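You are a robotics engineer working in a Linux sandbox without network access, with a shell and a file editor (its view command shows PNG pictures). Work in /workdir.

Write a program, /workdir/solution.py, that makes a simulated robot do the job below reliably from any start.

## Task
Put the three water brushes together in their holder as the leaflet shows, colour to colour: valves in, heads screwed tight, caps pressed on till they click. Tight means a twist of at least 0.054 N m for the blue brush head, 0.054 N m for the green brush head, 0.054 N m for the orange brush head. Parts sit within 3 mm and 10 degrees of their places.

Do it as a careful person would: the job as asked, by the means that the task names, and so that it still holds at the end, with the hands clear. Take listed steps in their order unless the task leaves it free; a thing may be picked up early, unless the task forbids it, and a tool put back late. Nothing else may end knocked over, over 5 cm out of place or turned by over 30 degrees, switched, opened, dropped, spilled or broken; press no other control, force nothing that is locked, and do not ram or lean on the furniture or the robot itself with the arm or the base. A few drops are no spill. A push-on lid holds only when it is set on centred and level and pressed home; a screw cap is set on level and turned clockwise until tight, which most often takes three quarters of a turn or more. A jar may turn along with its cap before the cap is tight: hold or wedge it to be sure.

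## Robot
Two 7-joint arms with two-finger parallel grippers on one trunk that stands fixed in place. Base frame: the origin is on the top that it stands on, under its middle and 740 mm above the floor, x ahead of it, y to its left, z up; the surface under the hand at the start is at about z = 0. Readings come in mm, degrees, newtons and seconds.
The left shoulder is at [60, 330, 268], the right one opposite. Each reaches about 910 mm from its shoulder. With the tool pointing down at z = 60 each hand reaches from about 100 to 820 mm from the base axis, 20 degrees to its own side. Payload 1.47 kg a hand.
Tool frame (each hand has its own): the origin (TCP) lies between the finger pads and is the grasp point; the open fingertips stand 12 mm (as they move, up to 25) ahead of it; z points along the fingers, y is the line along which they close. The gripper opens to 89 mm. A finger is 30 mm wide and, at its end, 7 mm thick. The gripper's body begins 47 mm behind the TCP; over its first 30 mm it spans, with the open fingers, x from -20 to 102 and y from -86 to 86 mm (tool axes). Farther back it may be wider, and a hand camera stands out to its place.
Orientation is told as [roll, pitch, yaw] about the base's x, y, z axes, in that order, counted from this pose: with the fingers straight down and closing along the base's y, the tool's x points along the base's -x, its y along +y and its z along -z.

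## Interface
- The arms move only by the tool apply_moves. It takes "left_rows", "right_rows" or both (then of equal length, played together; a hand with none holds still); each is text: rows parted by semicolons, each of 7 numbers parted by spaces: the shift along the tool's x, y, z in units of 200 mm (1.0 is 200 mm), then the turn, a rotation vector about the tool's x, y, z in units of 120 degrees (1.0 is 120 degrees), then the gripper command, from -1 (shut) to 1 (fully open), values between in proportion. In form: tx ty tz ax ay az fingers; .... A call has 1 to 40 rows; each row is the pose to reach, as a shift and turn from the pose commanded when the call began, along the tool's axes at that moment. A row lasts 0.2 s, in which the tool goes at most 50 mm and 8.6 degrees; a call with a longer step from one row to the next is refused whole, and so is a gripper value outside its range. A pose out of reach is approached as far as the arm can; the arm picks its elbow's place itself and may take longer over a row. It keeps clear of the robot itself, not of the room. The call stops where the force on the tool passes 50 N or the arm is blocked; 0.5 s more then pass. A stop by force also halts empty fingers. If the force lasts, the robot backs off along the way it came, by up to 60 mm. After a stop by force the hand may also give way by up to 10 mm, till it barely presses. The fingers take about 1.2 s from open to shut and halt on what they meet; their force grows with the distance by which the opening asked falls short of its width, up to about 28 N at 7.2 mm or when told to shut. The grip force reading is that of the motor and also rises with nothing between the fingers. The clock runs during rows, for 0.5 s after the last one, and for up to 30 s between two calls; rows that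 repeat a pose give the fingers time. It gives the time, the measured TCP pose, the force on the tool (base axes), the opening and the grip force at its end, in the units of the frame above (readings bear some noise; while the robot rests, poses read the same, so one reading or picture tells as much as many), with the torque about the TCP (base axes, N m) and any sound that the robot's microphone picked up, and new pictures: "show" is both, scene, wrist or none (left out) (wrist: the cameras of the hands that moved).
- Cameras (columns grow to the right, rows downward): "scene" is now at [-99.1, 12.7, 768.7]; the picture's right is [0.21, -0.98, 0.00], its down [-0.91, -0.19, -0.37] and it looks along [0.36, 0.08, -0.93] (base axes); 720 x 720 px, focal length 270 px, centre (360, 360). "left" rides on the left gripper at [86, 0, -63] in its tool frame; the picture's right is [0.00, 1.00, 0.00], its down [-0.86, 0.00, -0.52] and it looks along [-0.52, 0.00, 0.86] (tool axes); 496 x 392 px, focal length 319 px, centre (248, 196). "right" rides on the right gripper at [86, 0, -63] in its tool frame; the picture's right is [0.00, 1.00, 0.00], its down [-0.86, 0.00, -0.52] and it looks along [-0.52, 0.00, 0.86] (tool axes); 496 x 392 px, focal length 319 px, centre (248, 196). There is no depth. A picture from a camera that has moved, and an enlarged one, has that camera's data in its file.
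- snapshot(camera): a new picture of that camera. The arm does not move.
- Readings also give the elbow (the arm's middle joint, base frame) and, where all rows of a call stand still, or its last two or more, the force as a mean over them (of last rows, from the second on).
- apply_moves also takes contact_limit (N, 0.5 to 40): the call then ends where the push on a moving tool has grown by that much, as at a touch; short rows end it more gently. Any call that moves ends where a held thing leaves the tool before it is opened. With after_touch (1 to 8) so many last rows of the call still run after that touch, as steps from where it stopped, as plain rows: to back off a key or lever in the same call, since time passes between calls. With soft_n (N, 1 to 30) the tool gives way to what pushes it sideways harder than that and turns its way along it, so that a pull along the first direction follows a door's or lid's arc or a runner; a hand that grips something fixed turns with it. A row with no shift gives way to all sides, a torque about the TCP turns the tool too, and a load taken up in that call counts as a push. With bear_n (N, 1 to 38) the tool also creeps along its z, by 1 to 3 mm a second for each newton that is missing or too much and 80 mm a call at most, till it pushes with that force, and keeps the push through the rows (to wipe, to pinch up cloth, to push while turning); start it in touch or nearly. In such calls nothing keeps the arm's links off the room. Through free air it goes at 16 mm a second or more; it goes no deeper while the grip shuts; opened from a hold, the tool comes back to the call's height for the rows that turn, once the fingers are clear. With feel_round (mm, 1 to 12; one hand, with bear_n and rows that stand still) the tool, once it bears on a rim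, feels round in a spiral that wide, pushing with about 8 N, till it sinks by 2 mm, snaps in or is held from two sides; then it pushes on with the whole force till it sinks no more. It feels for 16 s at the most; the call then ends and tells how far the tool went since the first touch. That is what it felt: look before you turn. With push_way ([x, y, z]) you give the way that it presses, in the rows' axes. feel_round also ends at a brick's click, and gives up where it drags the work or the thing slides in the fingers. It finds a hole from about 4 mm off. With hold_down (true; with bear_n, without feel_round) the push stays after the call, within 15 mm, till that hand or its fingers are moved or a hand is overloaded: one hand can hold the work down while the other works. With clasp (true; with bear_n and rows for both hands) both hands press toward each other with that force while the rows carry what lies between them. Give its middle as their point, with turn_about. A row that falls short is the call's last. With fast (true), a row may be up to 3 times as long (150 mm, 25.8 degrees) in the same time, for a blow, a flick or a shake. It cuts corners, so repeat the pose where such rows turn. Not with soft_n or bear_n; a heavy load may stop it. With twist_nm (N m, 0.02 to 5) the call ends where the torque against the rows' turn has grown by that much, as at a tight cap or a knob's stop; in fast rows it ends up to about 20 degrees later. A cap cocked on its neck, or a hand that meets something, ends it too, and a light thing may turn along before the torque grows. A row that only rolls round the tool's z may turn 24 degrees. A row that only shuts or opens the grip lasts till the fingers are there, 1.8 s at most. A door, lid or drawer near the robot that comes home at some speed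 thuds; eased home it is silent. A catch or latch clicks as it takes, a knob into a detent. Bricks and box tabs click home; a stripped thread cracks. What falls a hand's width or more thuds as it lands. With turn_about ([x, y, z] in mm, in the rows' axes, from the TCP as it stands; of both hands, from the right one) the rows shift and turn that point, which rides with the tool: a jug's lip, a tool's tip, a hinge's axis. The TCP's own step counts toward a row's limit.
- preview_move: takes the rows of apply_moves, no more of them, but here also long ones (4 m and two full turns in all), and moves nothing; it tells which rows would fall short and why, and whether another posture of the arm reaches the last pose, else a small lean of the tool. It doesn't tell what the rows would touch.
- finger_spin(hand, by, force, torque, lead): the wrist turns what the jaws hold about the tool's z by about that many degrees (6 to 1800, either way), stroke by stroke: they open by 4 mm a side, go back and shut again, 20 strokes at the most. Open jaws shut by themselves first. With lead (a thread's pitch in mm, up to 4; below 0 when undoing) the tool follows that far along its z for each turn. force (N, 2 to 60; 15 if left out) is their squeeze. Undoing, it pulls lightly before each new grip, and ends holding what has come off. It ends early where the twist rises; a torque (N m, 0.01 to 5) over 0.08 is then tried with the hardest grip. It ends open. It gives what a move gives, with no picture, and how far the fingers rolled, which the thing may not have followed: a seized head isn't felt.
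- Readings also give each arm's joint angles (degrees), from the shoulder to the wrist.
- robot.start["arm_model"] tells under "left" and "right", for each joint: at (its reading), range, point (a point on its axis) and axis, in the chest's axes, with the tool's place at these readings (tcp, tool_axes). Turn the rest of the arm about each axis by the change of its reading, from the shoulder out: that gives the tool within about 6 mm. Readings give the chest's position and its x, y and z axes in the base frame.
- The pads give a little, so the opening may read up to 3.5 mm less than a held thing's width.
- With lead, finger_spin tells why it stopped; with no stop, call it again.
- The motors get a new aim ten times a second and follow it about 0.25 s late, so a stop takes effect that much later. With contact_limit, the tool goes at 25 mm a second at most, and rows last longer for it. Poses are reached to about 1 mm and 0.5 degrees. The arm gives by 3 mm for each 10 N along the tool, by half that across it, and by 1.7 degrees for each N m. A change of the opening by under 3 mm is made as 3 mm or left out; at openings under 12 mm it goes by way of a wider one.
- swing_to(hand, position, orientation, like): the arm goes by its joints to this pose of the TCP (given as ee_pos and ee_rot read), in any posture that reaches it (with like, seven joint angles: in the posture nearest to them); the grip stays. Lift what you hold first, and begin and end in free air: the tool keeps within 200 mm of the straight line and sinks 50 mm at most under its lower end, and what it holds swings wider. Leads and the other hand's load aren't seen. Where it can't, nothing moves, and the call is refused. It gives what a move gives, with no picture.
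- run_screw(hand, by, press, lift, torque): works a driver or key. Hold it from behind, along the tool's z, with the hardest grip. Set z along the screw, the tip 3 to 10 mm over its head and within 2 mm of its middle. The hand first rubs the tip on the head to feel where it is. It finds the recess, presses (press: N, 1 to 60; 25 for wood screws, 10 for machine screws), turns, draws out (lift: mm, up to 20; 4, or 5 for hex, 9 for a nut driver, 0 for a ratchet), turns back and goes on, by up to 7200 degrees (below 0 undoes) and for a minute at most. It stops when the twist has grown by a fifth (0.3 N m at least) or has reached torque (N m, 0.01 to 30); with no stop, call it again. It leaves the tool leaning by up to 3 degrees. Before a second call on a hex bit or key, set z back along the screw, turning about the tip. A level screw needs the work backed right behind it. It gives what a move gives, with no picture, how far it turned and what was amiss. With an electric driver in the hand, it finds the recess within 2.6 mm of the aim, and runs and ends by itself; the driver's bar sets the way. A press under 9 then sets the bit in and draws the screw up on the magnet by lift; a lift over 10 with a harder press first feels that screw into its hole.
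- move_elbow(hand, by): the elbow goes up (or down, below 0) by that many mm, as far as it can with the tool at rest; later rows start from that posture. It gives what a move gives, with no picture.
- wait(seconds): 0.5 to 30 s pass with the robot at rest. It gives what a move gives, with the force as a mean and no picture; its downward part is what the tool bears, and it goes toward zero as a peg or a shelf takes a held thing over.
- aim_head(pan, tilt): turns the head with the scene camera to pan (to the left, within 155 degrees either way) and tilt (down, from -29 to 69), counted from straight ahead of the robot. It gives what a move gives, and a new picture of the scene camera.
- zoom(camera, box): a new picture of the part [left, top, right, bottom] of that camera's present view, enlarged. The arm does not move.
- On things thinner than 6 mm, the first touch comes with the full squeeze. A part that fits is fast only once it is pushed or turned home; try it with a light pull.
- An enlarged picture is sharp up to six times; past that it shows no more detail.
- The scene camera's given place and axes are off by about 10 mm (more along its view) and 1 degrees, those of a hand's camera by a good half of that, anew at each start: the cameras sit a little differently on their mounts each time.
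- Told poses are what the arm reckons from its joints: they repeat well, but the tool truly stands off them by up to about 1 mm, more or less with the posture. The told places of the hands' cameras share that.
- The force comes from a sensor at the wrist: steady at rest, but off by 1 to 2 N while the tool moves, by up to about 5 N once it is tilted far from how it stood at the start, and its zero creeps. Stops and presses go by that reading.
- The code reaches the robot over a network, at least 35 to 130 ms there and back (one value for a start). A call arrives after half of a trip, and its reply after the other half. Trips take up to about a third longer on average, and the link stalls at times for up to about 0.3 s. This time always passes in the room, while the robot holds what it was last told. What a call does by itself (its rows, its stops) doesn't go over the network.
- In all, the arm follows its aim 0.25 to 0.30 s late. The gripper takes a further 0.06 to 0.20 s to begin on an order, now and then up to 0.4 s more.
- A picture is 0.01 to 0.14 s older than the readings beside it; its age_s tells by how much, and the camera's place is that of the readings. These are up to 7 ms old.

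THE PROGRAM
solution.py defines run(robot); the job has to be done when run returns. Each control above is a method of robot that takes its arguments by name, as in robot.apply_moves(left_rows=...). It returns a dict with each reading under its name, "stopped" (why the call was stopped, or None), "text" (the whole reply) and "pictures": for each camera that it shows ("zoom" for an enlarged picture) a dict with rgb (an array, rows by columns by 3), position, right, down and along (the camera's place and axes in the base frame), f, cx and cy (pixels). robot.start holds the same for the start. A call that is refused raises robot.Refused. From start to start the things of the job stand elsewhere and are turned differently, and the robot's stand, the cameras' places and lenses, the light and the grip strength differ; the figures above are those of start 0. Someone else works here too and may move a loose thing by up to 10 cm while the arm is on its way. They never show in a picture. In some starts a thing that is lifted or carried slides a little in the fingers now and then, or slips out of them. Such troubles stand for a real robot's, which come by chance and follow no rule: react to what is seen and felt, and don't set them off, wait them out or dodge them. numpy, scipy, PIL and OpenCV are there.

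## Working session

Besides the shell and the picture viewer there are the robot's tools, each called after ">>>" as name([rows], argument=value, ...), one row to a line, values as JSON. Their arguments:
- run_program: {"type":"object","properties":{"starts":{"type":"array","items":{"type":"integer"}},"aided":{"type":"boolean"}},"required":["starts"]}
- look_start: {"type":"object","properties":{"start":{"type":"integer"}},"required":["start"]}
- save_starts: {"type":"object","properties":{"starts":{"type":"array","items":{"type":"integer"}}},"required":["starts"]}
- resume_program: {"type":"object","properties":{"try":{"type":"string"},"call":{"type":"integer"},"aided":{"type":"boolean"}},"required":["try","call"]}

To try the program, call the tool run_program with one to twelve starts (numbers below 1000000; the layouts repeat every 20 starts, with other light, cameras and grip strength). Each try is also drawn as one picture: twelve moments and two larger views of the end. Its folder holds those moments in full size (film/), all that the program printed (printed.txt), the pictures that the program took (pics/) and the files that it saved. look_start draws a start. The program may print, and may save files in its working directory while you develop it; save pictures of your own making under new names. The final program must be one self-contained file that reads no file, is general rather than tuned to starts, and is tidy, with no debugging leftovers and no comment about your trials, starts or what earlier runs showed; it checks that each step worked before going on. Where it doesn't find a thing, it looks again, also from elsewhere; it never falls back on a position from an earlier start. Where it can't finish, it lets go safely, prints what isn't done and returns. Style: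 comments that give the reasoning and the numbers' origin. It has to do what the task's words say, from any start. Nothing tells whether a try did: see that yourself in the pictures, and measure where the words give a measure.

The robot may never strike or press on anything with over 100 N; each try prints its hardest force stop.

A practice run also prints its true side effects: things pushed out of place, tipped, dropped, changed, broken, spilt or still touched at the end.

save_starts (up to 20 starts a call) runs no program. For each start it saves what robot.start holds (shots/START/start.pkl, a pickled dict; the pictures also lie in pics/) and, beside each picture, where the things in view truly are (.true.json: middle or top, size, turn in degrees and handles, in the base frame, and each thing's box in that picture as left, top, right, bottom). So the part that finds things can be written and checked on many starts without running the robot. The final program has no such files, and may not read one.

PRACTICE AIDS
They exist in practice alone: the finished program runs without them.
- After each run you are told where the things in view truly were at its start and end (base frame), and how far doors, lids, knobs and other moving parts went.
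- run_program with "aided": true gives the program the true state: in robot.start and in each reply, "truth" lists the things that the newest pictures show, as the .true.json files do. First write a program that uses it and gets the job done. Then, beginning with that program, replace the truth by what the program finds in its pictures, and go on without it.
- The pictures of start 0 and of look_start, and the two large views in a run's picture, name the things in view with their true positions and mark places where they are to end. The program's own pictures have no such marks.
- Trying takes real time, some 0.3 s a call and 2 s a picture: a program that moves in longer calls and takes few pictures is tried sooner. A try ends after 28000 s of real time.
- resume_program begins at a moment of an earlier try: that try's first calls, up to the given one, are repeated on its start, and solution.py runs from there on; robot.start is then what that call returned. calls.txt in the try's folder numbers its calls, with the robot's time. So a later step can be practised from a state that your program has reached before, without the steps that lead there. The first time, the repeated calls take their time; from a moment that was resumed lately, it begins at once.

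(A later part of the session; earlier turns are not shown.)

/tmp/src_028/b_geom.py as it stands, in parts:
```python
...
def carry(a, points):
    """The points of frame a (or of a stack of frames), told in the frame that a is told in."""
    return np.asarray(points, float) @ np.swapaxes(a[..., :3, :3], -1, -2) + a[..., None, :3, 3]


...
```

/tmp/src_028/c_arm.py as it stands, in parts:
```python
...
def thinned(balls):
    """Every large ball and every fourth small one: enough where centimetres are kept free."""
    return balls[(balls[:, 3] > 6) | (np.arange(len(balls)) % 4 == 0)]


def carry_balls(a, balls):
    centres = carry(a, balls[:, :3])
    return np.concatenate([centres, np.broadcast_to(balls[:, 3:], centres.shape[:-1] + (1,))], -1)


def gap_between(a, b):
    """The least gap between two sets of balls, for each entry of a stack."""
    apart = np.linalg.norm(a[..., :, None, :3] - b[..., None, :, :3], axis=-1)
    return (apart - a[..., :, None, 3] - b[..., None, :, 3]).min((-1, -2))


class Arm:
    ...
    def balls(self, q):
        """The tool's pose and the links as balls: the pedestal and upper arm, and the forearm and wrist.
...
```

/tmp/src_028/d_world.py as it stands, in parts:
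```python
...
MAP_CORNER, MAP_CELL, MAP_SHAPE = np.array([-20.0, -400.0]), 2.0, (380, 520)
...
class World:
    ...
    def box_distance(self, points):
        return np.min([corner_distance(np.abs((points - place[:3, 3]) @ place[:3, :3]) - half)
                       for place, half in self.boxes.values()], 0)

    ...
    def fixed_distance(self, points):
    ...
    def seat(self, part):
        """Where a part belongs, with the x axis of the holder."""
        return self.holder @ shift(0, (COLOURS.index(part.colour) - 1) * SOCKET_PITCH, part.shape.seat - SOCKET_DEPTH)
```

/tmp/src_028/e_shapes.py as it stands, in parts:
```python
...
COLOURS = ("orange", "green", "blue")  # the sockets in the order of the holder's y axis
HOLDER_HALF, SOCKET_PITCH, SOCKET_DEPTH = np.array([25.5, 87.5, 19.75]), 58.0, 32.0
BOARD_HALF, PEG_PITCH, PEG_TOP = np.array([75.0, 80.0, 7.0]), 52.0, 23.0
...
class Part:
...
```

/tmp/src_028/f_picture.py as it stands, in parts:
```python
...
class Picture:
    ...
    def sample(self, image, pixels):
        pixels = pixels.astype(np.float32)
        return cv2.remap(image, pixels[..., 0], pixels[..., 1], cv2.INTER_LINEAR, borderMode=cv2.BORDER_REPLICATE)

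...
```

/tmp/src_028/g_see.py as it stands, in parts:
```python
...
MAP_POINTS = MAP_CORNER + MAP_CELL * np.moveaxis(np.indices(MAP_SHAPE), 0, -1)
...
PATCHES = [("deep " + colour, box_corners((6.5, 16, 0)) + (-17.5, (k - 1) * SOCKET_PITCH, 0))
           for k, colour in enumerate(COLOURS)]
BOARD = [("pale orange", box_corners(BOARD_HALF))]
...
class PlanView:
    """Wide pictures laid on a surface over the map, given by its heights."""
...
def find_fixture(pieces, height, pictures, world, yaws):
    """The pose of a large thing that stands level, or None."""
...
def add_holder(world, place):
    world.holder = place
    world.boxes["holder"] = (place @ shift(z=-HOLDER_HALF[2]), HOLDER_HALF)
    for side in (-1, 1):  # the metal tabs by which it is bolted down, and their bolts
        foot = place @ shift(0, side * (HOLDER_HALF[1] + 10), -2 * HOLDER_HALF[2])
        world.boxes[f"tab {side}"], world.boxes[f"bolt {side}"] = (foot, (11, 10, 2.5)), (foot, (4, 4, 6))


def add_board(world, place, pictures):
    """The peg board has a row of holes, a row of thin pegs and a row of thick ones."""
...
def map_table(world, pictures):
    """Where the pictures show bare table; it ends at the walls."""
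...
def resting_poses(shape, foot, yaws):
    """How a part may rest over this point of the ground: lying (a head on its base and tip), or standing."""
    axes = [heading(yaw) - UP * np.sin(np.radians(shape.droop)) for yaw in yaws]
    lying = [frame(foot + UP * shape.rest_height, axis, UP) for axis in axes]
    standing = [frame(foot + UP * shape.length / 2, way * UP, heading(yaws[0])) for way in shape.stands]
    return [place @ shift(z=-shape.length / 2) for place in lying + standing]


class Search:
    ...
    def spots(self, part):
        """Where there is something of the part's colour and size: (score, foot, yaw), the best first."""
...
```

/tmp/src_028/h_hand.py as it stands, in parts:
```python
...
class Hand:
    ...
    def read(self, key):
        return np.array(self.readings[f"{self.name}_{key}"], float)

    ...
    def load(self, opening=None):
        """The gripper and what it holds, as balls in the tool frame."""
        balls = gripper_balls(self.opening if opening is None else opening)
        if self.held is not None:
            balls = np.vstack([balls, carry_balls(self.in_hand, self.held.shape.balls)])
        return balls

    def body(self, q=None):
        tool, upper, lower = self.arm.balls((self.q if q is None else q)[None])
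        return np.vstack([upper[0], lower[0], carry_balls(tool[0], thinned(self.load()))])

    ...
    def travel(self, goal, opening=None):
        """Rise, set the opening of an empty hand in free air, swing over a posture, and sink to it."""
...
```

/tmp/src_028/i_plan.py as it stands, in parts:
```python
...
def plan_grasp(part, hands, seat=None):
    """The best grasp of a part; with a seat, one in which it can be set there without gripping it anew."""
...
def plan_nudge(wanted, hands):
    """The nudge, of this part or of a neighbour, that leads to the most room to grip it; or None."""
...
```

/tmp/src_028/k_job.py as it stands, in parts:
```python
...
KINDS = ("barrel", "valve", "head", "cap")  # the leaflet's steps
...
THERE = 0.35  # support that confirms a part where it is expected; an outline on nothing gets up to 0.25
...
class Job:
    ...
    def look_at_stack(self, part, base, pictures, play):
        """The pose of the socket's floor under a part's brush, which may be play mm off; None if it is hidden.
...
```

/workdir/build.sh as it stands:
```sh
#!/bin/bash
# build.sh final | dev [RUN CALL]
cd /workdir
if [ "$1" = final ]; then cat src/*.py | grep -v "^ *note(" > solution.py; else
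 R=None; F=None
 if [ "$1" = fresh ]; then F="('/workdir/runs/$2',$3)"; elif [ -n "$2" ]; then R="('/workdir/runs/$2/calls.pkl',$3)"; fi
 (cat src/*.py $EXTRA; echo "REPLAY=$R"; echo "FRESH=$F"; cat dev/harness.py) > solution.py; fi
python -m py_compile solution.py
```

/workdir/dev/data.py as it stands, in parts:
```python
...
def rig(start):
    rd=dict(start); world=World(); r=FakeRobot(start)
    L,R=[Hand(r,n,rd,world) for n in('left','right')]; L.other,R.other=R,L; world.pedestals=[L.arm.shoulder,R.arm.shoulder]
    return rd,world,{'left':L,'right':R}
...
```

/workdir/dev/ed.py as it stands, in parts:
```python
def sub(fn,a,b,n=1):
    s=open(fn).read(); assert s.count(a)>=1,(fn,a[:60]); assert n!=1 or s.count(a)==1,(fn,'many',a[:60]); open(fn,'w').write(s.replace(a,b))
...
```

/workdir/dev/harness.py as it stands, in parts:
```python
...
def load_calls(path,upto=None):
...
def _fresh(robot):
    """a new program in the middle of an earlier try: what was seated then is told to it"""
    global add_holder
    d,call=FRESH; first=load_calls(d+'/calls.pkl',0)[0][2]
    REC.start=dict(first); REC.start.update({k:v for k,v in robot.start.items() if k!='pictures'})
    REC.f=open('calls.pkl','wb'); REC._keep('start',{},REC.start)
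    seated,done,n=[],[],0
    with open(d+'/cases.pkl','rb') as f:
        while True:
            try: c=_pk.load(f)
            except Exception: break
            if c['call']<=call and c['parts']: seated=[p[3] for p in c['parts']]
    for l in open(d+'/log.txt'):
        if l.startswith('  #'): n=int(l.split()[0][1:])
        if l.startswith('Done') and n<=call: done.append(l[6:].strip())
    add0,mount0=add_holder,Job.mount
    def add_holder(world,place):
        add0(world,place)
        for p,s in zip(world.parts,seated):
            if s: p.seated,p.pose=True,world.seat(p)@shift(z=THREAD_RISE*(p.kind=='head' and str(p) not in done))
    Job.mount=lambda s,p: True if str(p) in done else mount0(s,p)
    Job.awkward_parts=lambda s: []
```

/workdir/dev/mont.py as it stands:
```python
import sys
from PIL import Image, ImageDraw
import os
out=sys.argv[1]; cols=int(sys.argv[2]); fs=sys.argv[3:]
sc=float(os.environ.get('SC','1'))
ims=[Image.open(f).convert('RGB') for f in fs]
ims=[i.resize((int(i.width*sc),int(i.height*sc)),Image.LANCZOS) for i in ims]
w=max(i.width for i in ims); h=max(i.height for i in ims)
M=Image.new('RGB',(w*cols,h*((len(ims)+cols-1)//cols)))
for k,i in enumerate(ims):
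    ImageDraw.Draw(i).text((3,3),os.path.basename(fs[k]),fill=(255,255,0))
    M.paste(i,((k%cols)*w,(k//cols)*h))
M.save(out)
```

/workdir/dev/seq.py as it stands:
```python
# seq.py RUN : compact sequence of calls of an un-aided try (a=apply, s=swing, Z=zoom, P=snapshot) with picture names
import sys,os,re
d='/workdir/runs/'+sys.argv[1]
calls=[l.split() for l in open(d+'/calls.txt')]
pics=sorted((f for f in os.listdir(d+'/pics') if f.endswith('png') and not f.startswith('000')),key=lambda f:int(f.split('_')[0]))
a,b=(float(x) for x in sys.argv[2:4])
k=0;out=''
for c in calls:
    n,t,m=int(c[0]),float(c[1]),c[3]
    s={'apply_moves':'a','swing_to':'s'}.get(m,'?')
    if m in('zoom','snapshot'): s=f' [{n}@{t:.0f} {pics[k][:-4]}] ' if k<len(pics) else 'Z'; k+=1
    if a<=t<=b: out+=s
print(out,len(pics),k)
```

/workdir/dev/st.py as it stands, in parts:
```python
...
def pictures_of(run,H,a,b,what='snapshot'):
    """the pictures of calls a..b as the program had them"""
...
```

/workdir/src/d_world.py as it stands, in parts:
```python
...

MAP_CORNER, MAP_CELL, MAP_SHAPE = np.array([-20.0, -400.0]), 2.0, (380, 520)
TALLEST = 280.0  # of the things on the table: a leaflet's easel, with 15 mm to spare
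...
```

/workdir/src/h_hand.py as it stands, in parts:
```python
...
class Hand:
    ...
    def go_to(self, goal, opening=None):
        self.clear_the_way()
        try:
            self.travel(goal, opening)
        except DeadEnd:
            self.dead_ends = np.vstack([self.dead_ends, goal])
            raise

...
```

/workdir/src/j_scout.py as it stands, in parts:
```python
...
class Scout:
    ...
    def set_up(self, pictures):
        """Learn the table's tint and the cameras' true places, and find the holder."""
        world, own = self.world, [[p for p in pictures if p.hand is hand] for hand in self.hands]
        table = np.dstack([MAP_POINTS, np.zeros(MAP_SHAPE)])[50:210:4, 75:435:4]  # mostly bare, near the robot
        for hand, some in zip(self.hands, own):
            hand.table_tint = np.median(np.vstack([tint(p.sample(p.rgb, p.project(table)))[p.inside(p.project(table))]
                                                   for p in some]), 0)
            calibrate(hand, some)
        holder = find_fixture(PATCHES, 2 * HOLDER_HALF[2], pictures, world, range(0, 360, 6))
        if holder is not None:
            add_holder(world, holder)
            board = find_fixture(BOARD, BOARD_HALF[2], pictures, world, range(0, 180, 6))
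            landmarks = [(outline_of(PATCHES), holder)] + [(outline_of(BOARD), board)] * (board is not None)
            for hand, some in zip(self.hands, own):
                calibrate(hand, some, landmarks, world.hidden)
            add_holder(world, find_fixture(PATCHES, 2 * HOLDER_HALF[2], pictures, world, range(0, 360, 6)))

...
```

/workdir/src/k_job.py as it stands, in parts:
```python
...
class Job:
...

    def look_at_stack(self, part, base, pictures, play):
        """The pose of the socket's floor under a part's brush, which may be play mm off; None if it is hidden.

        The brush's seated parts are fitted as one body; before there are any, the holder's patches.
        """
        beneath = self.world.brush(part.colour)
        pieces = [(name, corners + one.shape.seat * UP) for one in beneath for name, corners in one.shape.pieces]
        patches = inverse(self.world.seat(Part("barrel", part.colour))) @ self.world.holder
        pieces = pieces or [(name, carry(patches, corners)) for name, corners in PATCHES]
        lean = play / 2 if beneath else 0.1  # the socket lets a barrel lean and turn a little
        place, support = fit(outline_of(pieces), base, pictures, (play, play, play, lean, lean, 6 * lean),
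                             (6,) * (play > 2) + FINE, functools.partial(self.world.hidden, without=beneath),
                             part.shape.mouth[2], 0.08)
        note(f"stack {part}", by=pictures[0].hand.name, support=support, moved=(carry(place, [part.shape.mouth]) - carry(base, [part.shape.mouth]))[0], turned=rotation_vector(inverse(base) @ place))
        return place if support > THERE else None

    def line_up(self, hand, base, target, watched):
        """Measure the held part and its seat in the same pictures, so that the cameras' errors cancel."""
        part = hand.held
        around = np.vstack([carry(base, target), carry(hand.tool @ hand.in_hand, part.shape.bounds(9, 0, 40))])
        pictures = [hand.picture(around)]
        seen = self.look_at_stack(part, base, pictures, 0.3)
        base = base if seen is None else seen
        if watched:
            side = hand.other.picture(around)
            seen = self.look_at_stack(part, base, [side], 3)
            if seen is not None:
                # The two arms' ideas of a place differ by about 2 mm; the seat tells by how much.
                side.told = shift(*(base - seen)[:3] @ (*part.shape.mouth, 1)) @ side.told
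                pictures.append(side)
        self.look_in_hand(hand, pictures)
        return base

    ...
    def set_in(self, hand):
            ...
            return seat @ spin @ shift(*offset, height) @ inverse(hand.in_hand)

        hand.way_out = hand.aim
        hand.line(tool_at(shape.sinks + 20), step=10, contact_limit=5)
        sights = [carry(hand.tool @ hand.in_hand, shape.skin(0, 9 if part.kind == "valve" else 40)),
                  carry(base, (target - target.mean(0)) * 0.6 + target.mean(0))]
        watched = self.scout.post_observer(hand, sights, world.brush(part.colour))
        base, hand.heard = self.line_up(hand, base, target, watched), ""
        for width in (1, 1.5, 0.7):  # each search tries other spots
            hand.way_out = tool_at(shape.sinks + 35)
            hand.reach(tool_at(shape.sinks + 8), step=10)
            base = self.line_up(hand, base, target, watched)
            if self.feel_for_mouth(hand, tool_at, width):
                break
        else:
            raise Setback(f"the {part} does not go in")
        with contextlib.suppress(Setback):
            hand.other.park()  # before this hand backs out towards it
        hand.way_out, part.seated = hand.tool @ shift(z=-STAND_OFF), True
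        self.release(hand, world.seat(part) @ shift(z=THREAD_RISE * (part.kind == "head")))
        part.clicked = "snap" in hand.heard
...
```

```bash
cd /workdir; cat dev/st.py dev/replay.py dev/ed.py; ls dev; grep -l 'set_up' dev/*.py
```

```text
exec(open('/workdir/dev/data.py').read())
def states(run,d=None):
    out=[]; path=f'/tmp/replay/{run}/states.pkl' if os.path.exists(f'/tmp/replay/{run}/states.pkl') else f'/workdir/runs/{run}/states.pkl'
    with open(path,'rb') as f:
        while True:
            try: out.append(pickle.load(f))
            except Exception: break
    start=pickle.load(open(f'/workdir/runs/{run}/calls.pkl','rb'))[2]
    for p in start['pictures'].values(): p['rgb']=cv2.imdecode(p['rgb'],1)
    for s in out: s['start']=start
    return out
def restore(s):
    rd,world,H=rig(s['start']); rd.update(s['readings']); world.__dict__.update(s['world'])
    for k,c,P,seated,fails in s['parts']:
        p=Part(k,c); p.pose,p.seated,p.failures=P,seated,fails; world.parts.append(p)
    for n,held,ih in s['hands']:
        H[n].held=None if held is None else world.parts[held]; H[n].in_hand=ih; H[n].aim=H[n].tool
    return world,H
def plan_picture(world,centre,r=150,size=450):
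    g=np.linspace(r,-r,size); X,Y=np.meshgrid(centre[0]+g,centre[1]+g,indexing='ij'); P=np.dstack([X,Y,np.full_like(X,8)])
    return np.dstack([(world.fixed_distance(P)<0)*120+60,(world.part_distance(P)<0)*190+60,np.full_like(X,60)]).astype(np.uint8)
def pictures_of(run,H,a,b,what='snapshot'):
    """the pictures of calls a..b as the program had them"""
    cal={}
    with open(f'/workdir/runs/{run}/cases.pkl','rb') as f:
        while True:
            try: c=pickle.load(f)
            except Exception: break
            for g in c['fits']:
                for d in g['pics']: cal[d['hand']]=d
    for h,d in cal.items(): H[h].camera_error,H[h].table_tint=d['err'],d['tint']
    out=[]; keep=dict(H['left'].readings)
    with open(f'/workdir/runs/{run}/calls.pkl','rb') as f:
        for n in range(b+1):
            c=pickle.load(f)
            if isinstance(c[2],dict): H['left'].readings.update({k:v for k,v in c[2].items() if k!='pictures'})
            if n>=a and c[0]==what and isinstance(c[2],dict):
                p=dict(list(c[2]['pictures'].values())[0]); p['rgb']=cv2.imdecode(p['rgb'],1); out.append(Picture(p,H[c[1]['camera']])); out[-1].call=n
    H['left'].readings.update(keep)
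    return out
# replay.py RUN [CALLS]: runs the present dev solution.py on the recorded replies (only valid while it makes the same calls); output in /tmp/replay/RUN
import sys,os,pickle,shutil
run_=sys.argv[1]; d='/tmp/replay/'+run_; shutil.rmtree(d,ignore_errors=True); os.makedirs(d); os.chdir(d)
src=open('/workdir/solution.py').read().replace('REPLAY=None',f"REPLAY=('/workdir/runs/{run_}/calls.pkl',{sys.argv[2] if len(sys.argv)>2 else None})")
g={}; exec(compile(src,'solution.py','exec'),g)
class R:
    class Refused(Exception): pass
    def __getattr__(s,n): print('END OF RECORD',n); raise SystemExit
g['run'](R())
def sub(fn,a,b,n=1):
    s=open(fn).read(); assert s.count(a)>=1,(fn,a[:60]); assert n!=1 or s.count(a)==1,(fn,'many',a[:60]); open(fn,'w').write(s.replace(a,b))
def between(fn,a,b,new):
    s=open(fn).read(); i=s.index(a); j=s.index(b,i) if b else len(s); open(fn,'w').write(s[:i]+new+s[j:])
A,B,C,D,E,F,G,H,I,S,J=['/workdir/src/'+n+'.py' for n in 'a_head b_geom c_arm d_world e_shapes f_picture g_see h_hand i_plan j_scout k_job'.split()]
ba.py
c.sh
cases.py
data.py
e1.py
e2.py
e3.py
e4.py
e5.py
e6.py
e7.py
e8.py
ed.py
final_1.py
fing.py
harness.py
kin.py
lib0.py
mont.py
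ortho.py
post.py
replay.py
s.sh
s1.py
seq.py
sheet.py
show.py
st.py
t1.py
t10.py
t10b.py
t11.py
t12.py
t13.py
t14.py
t15.py
t16.py
t17.py
t2.py
t20.py
t21.py
t22.py
t23.py
t24.py
t25.py
t26.py
t27.py
t28.py
t29.py
t3.py
t30.py
t31.py
t32.py
t33.py
t34.py
t35.py
t35b.py
t36.py
t37.py
t38.py
t39.py
t4.py
t40.py
t41.py
t42.py
t43.py
t5.py
t6.py
t7.py
t8.py
t9.py
track.py
track2.py
track3.py
track4.py
v.sh
x5.py
x6.py
x_nudge.py
dev/final_1.py
dev/t24.py
```

```bash
cd /workdir; export OMP_NUM_THREADS=1; sed -n 1,40p dev/data.py; python - <<'E'
exec(open('dev/ed.py').read())
sub(D,'np.array([-20.0, -400.0]), 2.0, (380, 520)','np.array([-100.0, -400.0]), 2.0, (420, 520)')
sub(S,'[50:210:4, 75:435:4]','[90:250:4, 75:435:4]')
E
cat > dev/t44.py <<'E'
# map of the table as the survey makes it, and where a dropped cap could be gripped
exec(open('/workdir/dev/st.py').read())
import sys,time
def surveyed(run):
    start=pickle.load(open(f'/workdir/runs/{run}/calls.pkl','rb'))[2]
    for p in start['pictures'].values(): p['rgb']=cv2.imdecode(p['rgb'],1)
    rd,world,H=rig(start); world.parts=[Part(k,c) for k in KINDS for c in COLOURS]
    pics=pictures_of(run,H,1,45); hands=list(H.values())
    add_holder(world,find_fixture(PATCHES,2*HOLDER_HALF[2],pics,world,range(0,360,6)))
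    add_board(world,find_fixture(BOARD,BOARD_HALF[2],pics,world,range(0,180,6)),pics)
    map_table(world,pics)
    for h in hands: rd[h.name+'_joint angles']=np.degrees(h.home).tolist()
    return world,hands,pics
def draw(world,pics):
    v=PlanView(pics,0,world); rgb=np.sum([p.sample(p.rgb,px)*s[...,None] for p,px,s in v.views],0)/np.maximum(v.count,1)[...,None]
    P=np.dstack([MAP_POINTS,np.full(MAP_SHAPE,8.)]); rgb[world.fixed_distance(P)<0]*=(1,.55,.55)
    return rgb.astype(np.uint8).copy()
if __name__=='__main__':
    ims=[]
    for run in sys.argv[2:]:
        world,hands,pics=surveyed(run); im=draw(world,pics); step=int(sys.argv[1])
        if step:
            for p in world.parts[:9]: p.pose,p.seated=world.seat(p),True
            cap=world.parts[9]; rng=np.random.default_rng(0); n=[0,0,0]
            for x in range(-60,720,step):
                for y in range(-390,600,step):
                    cap.pose=resting_poses(cap.shape,np.array([x,y,0.]),[rng.uniform(0,360)])[0]
                    if world.fixed_distance(carry(cap.pose,cap.shape.balls[:,:3])).min()<4: continue
                    k=0 if plan_grasp(cap,hands) else 1 if plan_nudge(cap,hands) else 2; n[k]+=1
                    c=(np.array([x,y])-MAP_CORNER)/MAP_CELL; cv2.circle(im,(int(c[1]),int(c[0])),4,[(0,160,0),(255,255,0),(0,0,255)][k],-1)
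            print(run,n)
        ims.append(im[::-1,::-1])
    while len(ims)%2 and len(ims)>1: ims.append(0*ims[0])
    cv2.imwrite(os.environ.get('OUT','/workdir/pics/m.png'),(np.vstack([np.hstack(ims[k:k+2]) for k in range(0,len(ims),2)]))[...,::-1])
E
time python dev/t44.py 0 028_start41 028_start55 028_start56 028_start60 028_start59 026_start43
```

```text
import glob,pickle,numpy as np,cv2,os
SRC=''.join(open(f).read() for f in sorted(glob.glob('/workdir/src/*.py')))
exec(SRC)
np.set_printoptions(precision=2,suppress=True,linewidth=190)
def load_calls(path):
    out=[]
    with open(path,'rb') as f:
        while True:
            try: c=pickle.load(f)
            except Exception: break
            if isinstance(c[2],dict):
                for p in c[2]['pictures'].values(): p['rgb']=cv2.imdecode(p['rgb'],1)
            out.append(c)
    return out
def survey(n):
    C=load_calls(f'/workdir/runs/0{13 if n<10 else 14}_start{n}/calls.pkl'); wide=[];zoom=[];truth={}; rd=dict(C[0][2])
    for name,kw,r in C:
        if not isinstance(r,dict): continue
        rd.update(r)
        for t in r.get('truth') or []: truth[(t['name'],*np.round(np.array(t['centre'][:2])/1))]=t
        if name=='snapshot': wide.append((kw['camera'],r['pictures'][kw['camera']],dict(rd)))
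        if name=='zoom': zoom.append((kw['camera'],r['pictures']['zoom'],dict(rd)))
    T=[]
    for t in truth.values():
        if not any(u['name']==t['name'] and np.linalg.norm(np.subtract(u['centre'],t['centre']))<9 for u in T): T.append(t)
    return C[0][2],wide,zoom,T

class FakeRobot:
    def __init__(s,start): s.start=start
def rig(start):
    rd=dict(start); world=World(); r=FakeRobot(start)
    L,R=[Hand(r,n,rd,world) for n in('left','right')]; L.other,R.other=R,L; world.pedestals=[L.arm.shoulder,R.arm.shoulder]
    return rd,world,{'left':L,'right':R}
def pictures_of(n):
    st,wide,zoom,T=survey(n); rd,world,H=rig(st); W=[];Z=[]
    for out,src in((W,wide),(Z,zoom)):
        for h,p,r in src: rd.update(r); out.append(Picture(p,H[h]))
    for h in H.values():
        own=[p for p in W if p.hand is h]
        g=np.dstack([MAP_POINTS,np.zeros(MAP_SHAPE)])[50:210:4,75:435:4]
real	0m55.989s
user	0m53.639s
sys	0m1.328s
```

View /workdir/pics/m.png

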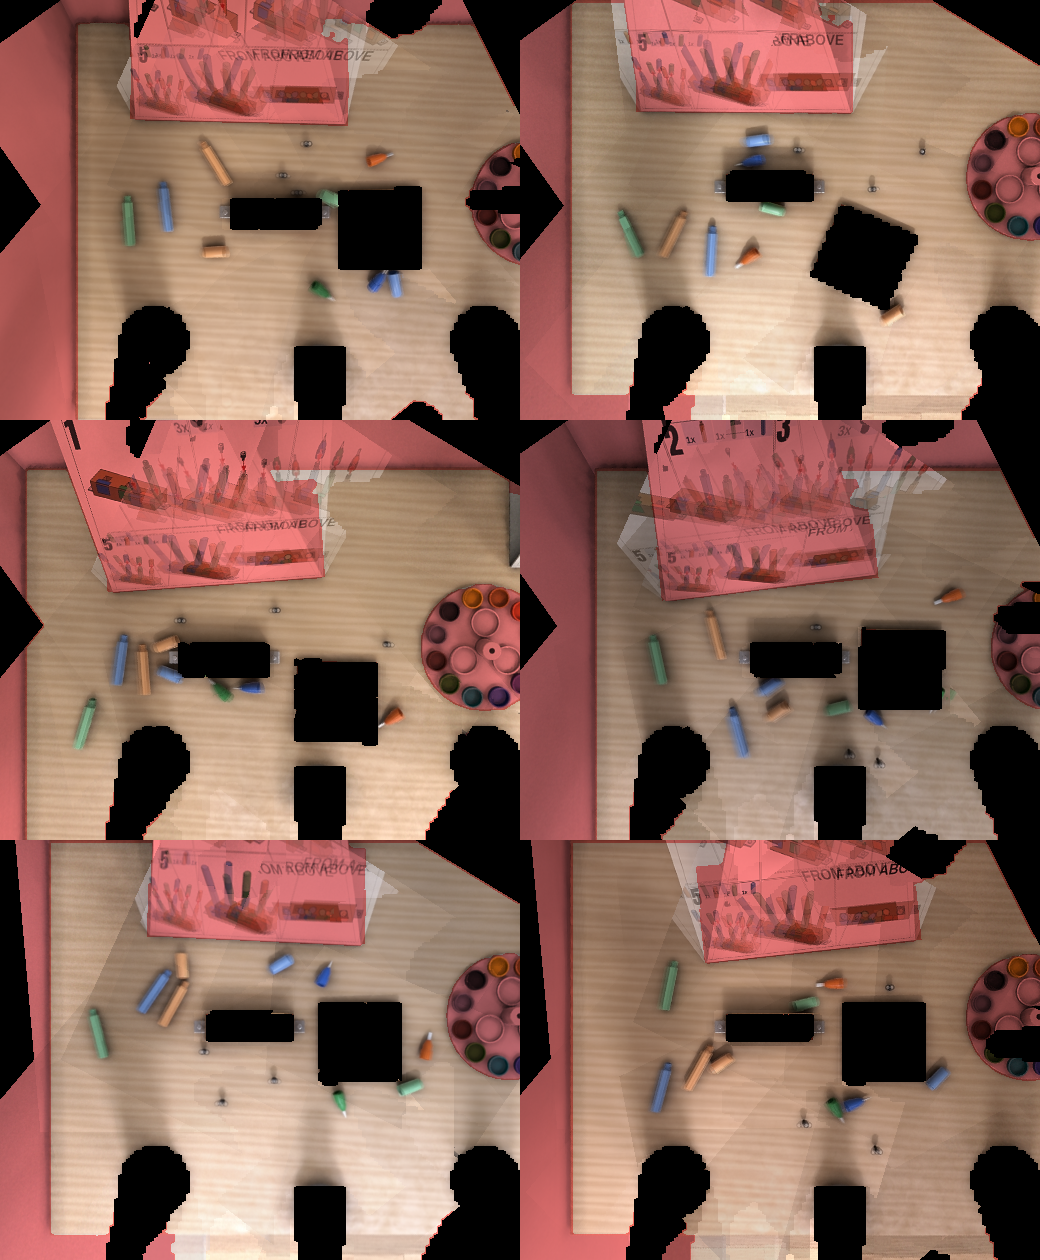

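```bash
cd /workdir; export OMP_NUM_THREADS=1; nproc; (OUT=/tmp/c1.png timeout 560 python dev/t44.py 45 026_start43 & OUT=/tmp/c2.png timeout 560 python dev/t44.py 45 028_start56 & wait); python dev/mont.py pics/m.png 2 /tmp/c1.png /tmp/c2.png
```

```text
1Traceback (most recent call last):
  File "/workdir/dev/mont.py", line 6, in <module>
    ims=[Image.open(f).convert('RGB') for f in fs]
         ~~~~~~~~~~^^^
    fp = builtins.open(filename, "rb")
FileNotFoundError: [Errno 2] No such file or directory: '/tmp/c1.png'
```

```bash
cd /workdir; export OMP_NUM_THREADS=1; sed -i 's/k=0 if plan_grasp(cap,hands) else 1 if plan_nudge(cap,hands) else 2; n\[k\]+=1/t=time.time(); k=0 if plan_grasp(cap,hands) else 1 if clear_grasps(cap,world,False) else 2; n[k]+=1; print(x,y,k,round(time.time()-t,1),file=LOG,flush=True)/; s/^import sys,time/import sys,time; LOG=open("\/tmp\/t44.log","w")/' dev/t44.py; time timeout 570 python dev/t44.py 45 026_start43; tail -3 /tmp/t44.log
```

```text
435 330 0 1.5
435 375 0 1.8
435 420 0 1.7
real	9m30.022s
user	9m13.071s
sys	0m0.584s
```

```bash
cd /workdir; cat > dev/t45.py <<'E'
import sys
R=[l.split() for l in open('/tmp/t44.log')]; G={(int(r[0]),int(r[1])):(int(r[2]),float(r[3])) for r in R}
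ys=sorted({k[1] for k in G},reverse=True)
print('     '+''.join('%5d'%y for y in ys))
for x in sorted({k[0] for k in G},reverse=True): print('%5d'%x+''.join('%5s'%(('.AX'[G[x,y][0]]+('%d'%G[x,y][1] if G[x,y][1]>4 else '')) if (x,y) in G else '') for y in ys))
E
python dev/t45.py
```

```text
       510  465  420  375  330  285  240  195  150  105   60   15  -30  -75 -120 -165 -210 -255 -300 -345 -390
  435              .    .    .    .    .    .    X    .    .    .    .    .    .    .    .                    
  390    .    .    .    .    .    .                             .                        .                    
  345    .    .    .    .    .    .    X                        .                        .                    
  300    X    .    .    .    .    .    .    .    .    .    .    .                        .    .               
  255    .   .4    .    .    .    .    .    .    .    .    .    .                        .    .   .4    X     
  210    A    .    .   .4    .    .    .    .    .    .    .    .    .    .    .    .    .    .    .   .6   .6
  165    A  .10   .7   .9   .4   .5   .4    .    .    .    .    .    .    .    .    .    .   .4    .   .8    .
  120    X    .   .4                  .4    .    .    .    .    .    .    .    .    .   .4    .              X
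   75    A   A8   A8                   .   .9    .    .    .    .    .    .    .    .    .                    
   30    A   A4   A5                 .14    .   .4   .7                  A8   .8   .4   .4    .               
  -15    X    A                   A  .11   .9    .  A12                   .   .7   .4    .   .4               
  -60                                  .   .4   .7    .    .             .5   .4   .4   .4    .               
```

>>> save_starts(starts=[7343])

```text
shots/7343: start.pkl, pics/000_scene.true.json, pics/000_right.true.json, pics/000_left.true.json
```

```bash
cd /workdir; python dev/seq.py 029_start1269 200 620
```

```text
sa [98@224 120_zoom] a [100@225 122_zoom] aaaaaaaasaaaasss [117@257 141_zoom] sss [121@268 146_zoom] sssa [126@282 152_zoom] a [128@284 154_zoom] aaaaaaassssssssa [145@306 172_zoom] a [147@308 175_zoom] aaasssssssa [159@328 188_zoom]  [160@329 189_zoom] a [162@330 191_zoom]  [163@330 192_zoom] aaaaaaaaaaaaaaaaaaaaaaaaaaaaaaaaaaaaaaaaaaaa [208@395 240_zoom]  [209@395 241_zoom] aaaaaaaaaaaaaaaaaaaaaaaaaaaaaaaaaaaaaaaaa [251@458 286_zoom]  [252@458 287_zoom] aaaaaaaaaaaaaaaaaaaaaaaaaaaaaaaaaaaaaaaaaaaaasssssssssssaaaassss [317@555 356_zoom] s [319@559 358_zoom] ssassa [326@573 365_zoom] a [328@574 367_zoom] aaaaaaassssssssa [345@596 385_zoom] a [347@598 387_zoom] aasssssssa [358@617 399_zoom]  [359@617 400_zoom] a [361@619 402_zoom]  [362@619 403_zoom]  170 170
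```

```bash
cd /workdir; P=runs/029_start1269/pics; SC=0.75 python dev/mont.py pics/m.png 4 $(for k in 152 154 172 175 188 189 191 192 240 241 286 287 365 385 402 403; do echo $P/${k}_zoom.png; done)
```

```text
(no output)
```

View /workdir/pics/m.png

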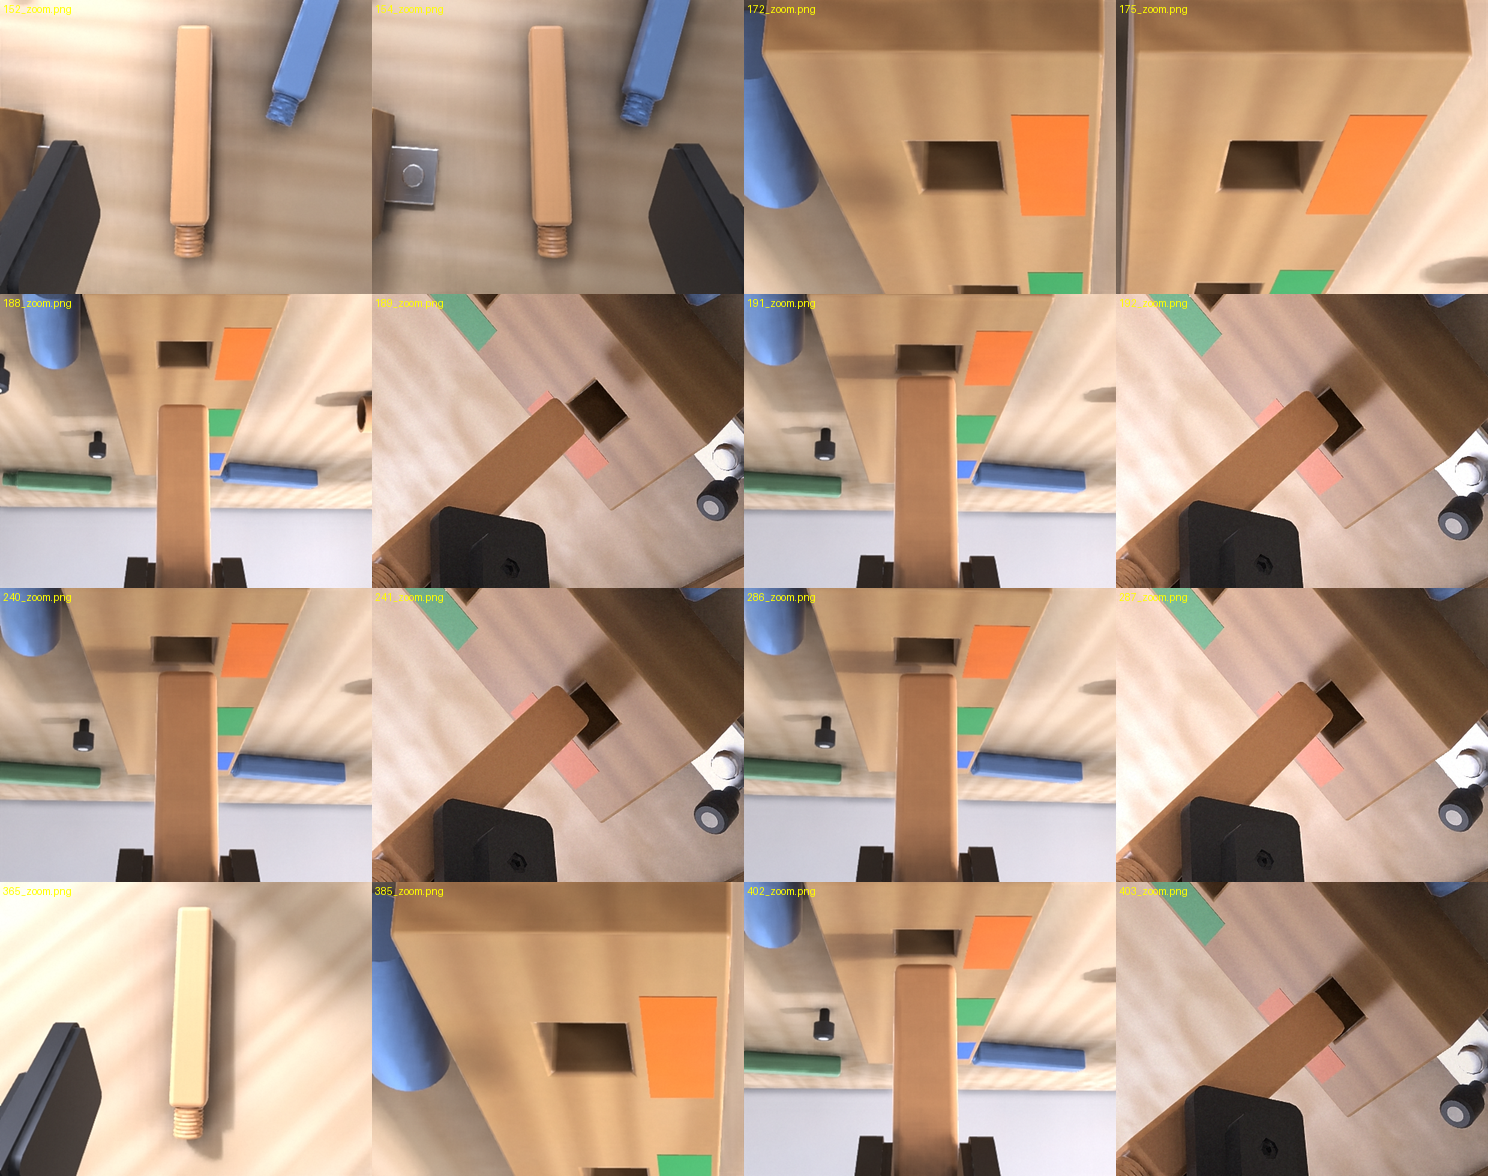

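```bash
cd /workdir; cat > dev/t46.py <<'E'
import glob,re,sys,numpy as np
tot=low=0
for d in sorted(glob.glob('/workdir/runs/'+sys.argv[1])):
    L=[l for l in open(d+'/log.txt') if l.startswith('* ')]; out=[]
    for k,l in enumerate(L):
        m=re.match(r'\* stack (.*) by=(\w+) support=([\d.]+) moved=(\[.*?\])',l)
        if m and k+1<len(L) and L[k+1].startswith('* in hand') and L[k-1].startswith('* stack') and ('by='+m.group(2)) not in L[k-1]:
            tot+=1
            if float(m.group(3))<0.45: low+=1; out.append(f"{m.group(1)[:9]} {m.group(3)} {np.round(eval(m.group(4)),1).tolist()}")
    if out: print(d[-11:],' | '.join(out))
print(tot,low)
E
python dev/t46.py '02[4568]_*'; for d in runs/02[4568]_*; do grep -h '^\* peck' $d/log.txt | awk '{print $3,$4}' | uniq -c | awk -v d=${d: -7} '$1>4{printf "%s:%s %s %s; ",d,$1,$2,$3}'; done
```

```text
024_start21 blue cap 0.33 [0.4, -0.2, 3.8]
024_start27 orange ba 0.43 [-0.8, -0.4, 0.0]
024_start28 orange ba 0.24 [-0.3, -0.2, 0.6] | orange ba 0.19 [-0.4, -0.2, 0.3]
024_start29 orange ba 0.29 [-0.4, -2.7, -0.6] | orange ba 0.26 [-0.6, -2.5, -0.2] | blue head 0.44 [0.3, -0.3, -0.7]
025_start31 orange ba 0.31 [-0.0, 0.7, 0.3] | orange ba 0.27 [-0.8, 0.8, 0.2] | blue barr 0.36 [-0.9, 1.2, 0.0]
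025_start34 orange ba 0.28 [-0.5, -0.5, 0.2] | orange ba 0.24 [-0.1, -0.3, -0.1] | orange ba 0.28 [-0.3, -0.4, -0.1] | green bar 0.41 [-0.6, 0.1, -0.0] | green bar 0.39 [-0.6, 0.1, 0.0]
025_start36 orange ba 0.32 [-0.2, -0.9, -0.1] | orange ba 0.29 [-0.8, -0.9, -0.2]
025_start39 blue barr 0.43 [-0.6, 1.4, 0.5]
026_start46 orange ba 0.24 [-0.2, -0.2, -0.1] | orange ba 0.29 [-0.3, -0.4, -0.2]
026_start52 orange ba 0.31 [-0.1, -2.6, -0.2] | orange ba 0.29 [0.8, -2.4, 0.0] | green bar 0.37 [-0.3, -0.8, -0.2] | green bar 0.33 [-0.2, -1.0, -0.3]
028_start59 blue barr 0.39 [1.1, 0.6, -1.1]
028_start60 orange ba 0.39 [-0.8, 0.8, -0.5] | orange ba 0.34 [-0.5, 0.7, -0.5]
708 27
start21:39 blue cap; start22:8 orange head; start28:17 orange head; start29:8 green barrel; start29:36 valve of; start36:6 green head; start37:7 orange head; start38:5 orange head; start43:11 green head; start60:5 green head; 
```

```bash
cd /workdir; cat > dev/t47.py <<'E'
exec(open('/workdir/dev/st.py').read())
import sys
for d in sorted(glob.glob('/workdir/runs/'+sys.argv[1])):
    if 'REFUSED' not in open(d+'/log.txt').read(): continue
    f=open(d+'/calls.pkl','rb'); st=pickle.load(f)[2]; st['pictures']={}; rd,world,H=rig(st); n=0; last=-9
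    while True:
        try: c=pickle.load(f)
        except Exception: break
        n+=1
        if isinstance(c[2],dict): rd.update({k:v for k,v in c[2].items() if k!='pictures'})
        elif c[0]=='swing_to':
            h=H[c[1]['hand']]; g=np.radians(c[1]['like']); path=np.linspace(h.q,g,5); tool,upper,lower=h.arm.balls(path); gr=carry_balls(tool,thinned(h.load()))
            r=lambda v: np.round(v).astype(int).tolist()
            mv=np.concatenate([upper[:,4:],lower,gr],1)
            print(d[-11:],n,h.name[0],r(np.degrees(h.q)),r(np.degrees(g)),'g-up',r(gap_between(gr,upper)[::2]),'lo-up',r(gap_between(lower[:,-6:],upper)[::2]),'g-lo',r(gap_between(gr[:,gr[0,:,3]<40],lower[:,:10])[::2]),'oth',r(gap_between(mv,h.other.body())[::2]),'box',r((world.box_distance(mv[...,:3])-mv[...,3]).min(1)[::2]),'z',r((mv[...,2]-mv[...,3]).min(1)[::2]),c[2][:12])
E
OMP_NUM_THREADS=1 python dev/t47.py '02[568]_*' | sed 's/, /,/g'
```

```text
025_start34 686 l [-3,-44,72,159,-26,53,116] [-13,-55,87,169,-34,52,111] g-up [142,119,99] lo-up [80,54,29] g-lo [194,194,194] oth [231,259,302] box [40,52,57] z [154,144,137] it found no 
025_start34 688 l [-8,-50,80,164,-30,52,113] [-13,-55,87,169,-34,52,111] g-up [120,109,99] lo-up [54,42,29] g-lo [194,194,194] oth [259,279,302] box [51,54,57] z [144,139,137] it found no 
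025_start34 690 l [-10,-53,83,166,-31,52,112] [-13,-55,87,169,-34,52,111] g-up [109,104,99] lo-up [41,35,29] g-lo [194,194,194] oth [279,290,302] box [54,55,57] z [140,138,137] it found no 
025_start37 364 r [61,-47,36,116,-19,128,-17] [101,-51,77,158,-41,114,-49] g-up [118,60,25] lo-up [222,166,77] g-lo [76,94,114] oth [186,239,249] box [-6,-5,-8] z [208,208,208] it found no 
025_start37 366 r [81,-48,56,137,-30,121,-33] [101,-51,77,158,-41,114,-49] g-up [60,32,25] lo-up [166,122,77] g-lo [93,103,114] oth [239,253,249] box [-5,-4,-8] z [208,208,208] it found no 
028_start57 433 r [-1,-34,-1,105,0,110,-2] [60,-8,5,149,-13,106,-62] g-up [251,131,17] lo-up [239,216,151] g-lo [108,117,129] oth [293,123,119] box [0,5,20] z [208,208,139] it found no 
028_start57 435 r [29,-22,3,127,-6,108,-33] [60,-8,5,149,-13,106,-62] g-up [129,75,17] lo-up [215,187,151] g-lo [117,125,129] oth [124,49,119] box [5,11,20] z [208,197,139] it found no 
028_start57 437 r [44,-15,4,138,-10,107,-48] [60,-8,5,149,-13,106,-62] g-up [74,46,17] lo-up [186,172,151] g-lo [125,130,129] oth [50,77,119] box [11,15,20] z [197,167,139] it found no 
028_start59 298 l [-16,47,162,140,-46,148,92] [-14,46,166,172,-76,149,110] g-up [74,62,43] lo-up [169,107,38] g-lo [35,38,44] oth [136,116,113] box [56,60,74] z [208,208,208] it found no 
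028_start59 300 l [-16,46,164,156,-62,148,101] [-14,46,166,172,-76,149,110] g-up [62,52,43] lo-up [107,75,38] g-lo [38,40,44] oth [116,110,113] box [61,64,74] z [208,208,208] it found no 
028_start60 409 r [19,-46,23,75,-11,118,-45] [38,-57,46,45,-20,126,-88] g-up [270,244,221] lo-up [232,224,214] g-lo [106,101,91] oth [274,281,287] box [2,-3,-13] z [208,208,208] it found no 
```

```bash
cd /workdir; python - <<'E'
exec(open('dev/ed.py').read())
sub(H,'''            self.travel(goal, opening)
        except DeadEnd:
''','''            self.travel(goal, opening)
        except (DeadEnd, Refusal):
''')
sub(J,'def look_at_stack(self, part, base, pictures, play):','def look_at_stack(self, part, base, pictures, play, least=THERE):')
sub(J,'''        return place if support > THERE else None

    def line_up(self, hand, base, target, watched):''','''        return place if support > least else None

    def line_up(self, hand, base, target, watched, least=THERE):''')
sub(J,'seen = self.look_at_stack(part, base, [side], 3)','seen = self.look_at_stack(part, base, [side], 3, least)')
sub(J,'''        for width in (1, 1.5, 0.7):  # each search tries other spots
''','''        # Each search tries other spots. After the first, even a side view that glare has spoilt is better than none.
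        for width, least in ((1, THERE), (1.5, 0), (0.7, 0)):
''')
sub(J,'''            base = self.line_up(hand, base, target, watched)
''','''            base = self.line_up(hand, base, target, watched, least)
''')
sub('dev/harness.py',"d,call=FRESH; first=load_calls(d+'/calls.pkl',0)[0][2]","d,call=FRESH; plain=not _os.path.exists(d+'/calls.pkl')\n    first=_pk.load(open('/workdir/shots/'+d.split('start')[-1]+'/start.pkl','rb')) if plain else load_calls(d+'/calls.pkl',0)[0][2]")
sub('dev/harness.py',"    with open(d+'/cases.pkl','rb') as f:\n        while True:\n            try: c=_pk.load(f)\n            except Exception: break\n            if c['call']<=call","    if plain:  # call = number of parts done\n        seated=[k<call for k in range(12)]; done=[str(Part(k,c)) for k in KINDS for c in COLOURS][:call]\n    with open('/dev/null' if plain else d+'/cases.pkl','rb') as f:\n        while True:\n            try: c=_pk.load(f)\n            except Exception: break\n            if c['call']<=call")
sub('dev/harness.py',"for l in open(d+'/log.txt'):\n        if l.startswith('  #')","for l in [] if plain else open(d+'/log.txt'):\n        if l.startswith('  #')")
E
./build.sh fresh 029_start7343 9
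```

```text
(no output)
```

>>> resume_program(try="029_start7343", call=711, aided=true)

```text
start 7343: the program ran to its end; ended at 2565 s after 737 calls; force stops 0; side effects: none; picture: runs/031_start7343/film.png
truly, at the start (base frame, mm): blue brush barrel middle [246.0, 353.0, 8.0], turned -105.0 degrees; flow valve middle [125.0, -71.0, 9.0], turned 113.0 degrees; green brush barrel middle [446.0, 338.0, 8.0], turned -101.0 degrees; flow valve middle [441.0, -99.0, 9.0], turned 78.0 degrees; orange brush barrel middle [285.0, 279.0, 8.0], turned -119.0 degrees; flow valve middle [177.0, 71.0, 9.0], turned -27.0 degrees; blue brush head middle [217.0, -36.0, 8.0], turned 18.0 degrees; blue brush cap middle [265.0, -194.0, 10.0], turned 47.0 degrees; green brush head middle [198.0, 4.0, 8.0], turned -60.0 degrees; green brush cap middle [410.0, 68.0, 10.0], turned 15.0 degrees; orange brush head middle [449.0, 20.0, 8.0], turned -177.0 degrees; orange brush cap middle [294.0, 235.0, 10.0], turned 35.0 degrees; water brush leaflet middle [610.0, 68.0, 133.0], turned -84.0 degrees; peg board middle [335.0, -86.0, 11.0], turned -89.0 degrees; palette disc middle [385.0, -378.0, 18.0], turned -90.0 degrees
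truly, at the end (base frame, mm): blue brush barrel middle [365.0, 198.0, 56.0], turned 180.0 degrees; green brush barrel middle [365.0, 140.0, 56.0], turned 180.0 degrees; orange brush barrel middle [365.0, 82.0, 56.0], turned -90.0 degrees; blue brush head middle [365.0, 198.0, 120.0], turned -52.0 degrees; blue brush cap middle [365.0, 198.0, 133.0], turned -12.0 degrees; green brush head middle [365.0, 140.0, 120.0], turned 102.0 degrees; green brush cap middle [365.0, 140.0, 133.0], turned -149.0 degrees; orange brush head middle [365.0, 82.0, 120.0], turned 109.0 degrees; orange brush cap middle [365.0, 82.0, 133.0], turned 104.0 degrees
Setback: the green cap has not clicked
Setback: the green cap has not clicked
Not done: green cap
cpu 353 MB 487
```

```bash
cd /workdir; dev/s.sh '031_*' | cut -c1-900; grep -nE '^\* (peck|press|seated) |snap|heard' runs/031_start7343/log.txt | grep -v snapshot | cut -c1-200 | head -40
```

```text
== 031_start7343
[37 REFUSED it found no way there; nothin] [39 REFUSED it found no way there; nothin] [95 !not to be seen: blue cap] +ob +gb +bb +vo +vg +vb +oh +gh +bh [160 !the orange cap is not where it was] [161 NOWAY r[8, 113]go_to] [200 NOWAY l[40, 31]close_picture] [208 NOWAY r[76, 8]pick] [208 !there is no clear way for the arm] [209 NOWAY r[68, 19]pick] [209 !there is no clear way for the arm] +oc [376 !the green cap has not clicked] [415 !the green cap has not clicked] +bc [737 Not done: green cap] [737 cpu 353 MB 487]
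   repeated: {'REFUSED it found no way there; nothin': 6, '!the green cap has not clicked': 10}
293:* peck orange cap offset=[0.0, 0.0] height=0.53 heard=
308:* seated orange cap height=-10.33 support=0.76 off=[-3.87, -2.26] tilt=1.09
320:  #281 t1882 apply_ r [360.4, 79.0, 178.7] [0.2, 1.1, -120.0] F [-1.7, -1.4, 23.8] Tz 0.0 w 0.0 q [52, 9, 2, 114, 0, 55, -6]   ['heard: snap']
321:* press push=16.8 heard=snap steps=10
328:* seated orange cap height=-0.44 support=0.94 off=[0.28, 0.26] tilt=0.71
380:* peck green cap offset=[0.0, 0.0] height=1.35 heard=
398:* seated green cap height=-10.39 support=0.84 off=[-3.2, -2.89] tilt=0.78
399:  #347 t1991 apply_ r [360.5, 138.6, 179.5] [0.1, 0.2, -119.9] F [-1.3, -0.9, 5.7] Tz 0.0 w 0.0 q [55, 19, 3, 101, -1, 60, -2]   ['heard: snap']
421:* press push=40.0 heard= steps=20
430:* seated green cap height=-0.36 support=0.92 off=[0.44, 0.0] tilt=0.2
441:* seated green cap height=-11.66 support=0.82 off=[-3.94, -2.9] tilt=0.71
465:* press push=41.2 heard= steps=21
473:* seated green cap height=-0.43 support=0.9 off=[0.54, -0.04] tilt=0.2
484:* seated green cap height=-11.63 support=0.83 off=[-3.87, -3.01] tilt=0.59
507:* press push=39.1 heard= steps=20
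515:* seated green cap height=-0.36 support=0.91 off=[0.6, 0.01] tilt=0.25
526:* seated green cap height=-11.78 support=0.83 off=[-3.85, -2.99] tilt=0.86
550:* press push=41.2 heard= steps=21
558:* seated green cap height=-0.41 support=0.9 off=[0.57, 0.06] tilt=0.09
569:* seated green cap height=-10.43 support=0.82 off=[-3.68, -2.54] tilt=0.44
592:* press push=39.7 heard= steps=20
600:* seated green cap height=-0.35 support=0.92 off=[0.45, -0.01] tilt=0.11
647:* peck blue cap offset=[0.0, 0.0] height=0.57 heard=
659:* seated blue cap height=1.78 support=0.83 off=[0.93, -0.28] tilt=0.34
668:  #587 t2334 apply_ l [365.3, 197.9, 179.0] [0.3, 0.6, 179.9] F [-1.5, 0.0, 19.1] Tz 0.01 w 0.0 q [19, -24, 5, 149, 2, 55, 21]   ['heard: snap']
669:* press push=19.3 heard=snap steps=7
674:* seated blue cap height=-0.11 support=0.91 off=[0.09, 0.01] tilt=0.7
684:* seated green cap height=0.67 support=0.91 off=[1.05, -0.06] tilt=0.33
702:* press push=41.6 heard= steps=15
708:* seated green cap height=-0.33 support=0.98 off=[-0.02, 0.07] tilt=0.19
717:* seated green cap height=1.1 support=0.95 off=[0.49, -0.31] tilt=0.63
734:* press push=39.4 heard= steps=14
740:* seated green cap height=-0.34 support=0.98 off=[0.06, 0.01] tilt=0.29
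749:* seated green cap height=0.98 support=0.96 off=[0.59, -0.26] tilt=0.59
767:* press push=41.7 heard= steps=15
773:* seated green cap height=-0.32 support=0.98 off=[0.1, -0.02] tilt=0.24
782:* seated green cap height=1.38 support=0.97 off=[0.68, -0.18] tilt=0.41
800:* press push=42.5 heard= steps=15
806:* seated green cap height=-0.35 support=0.97 off=[0.04, -0.07] tilt=0.16
815:* seated green cap height=0.96 support=0.96 off=[0.66, 0.16] tilt=0.56
```

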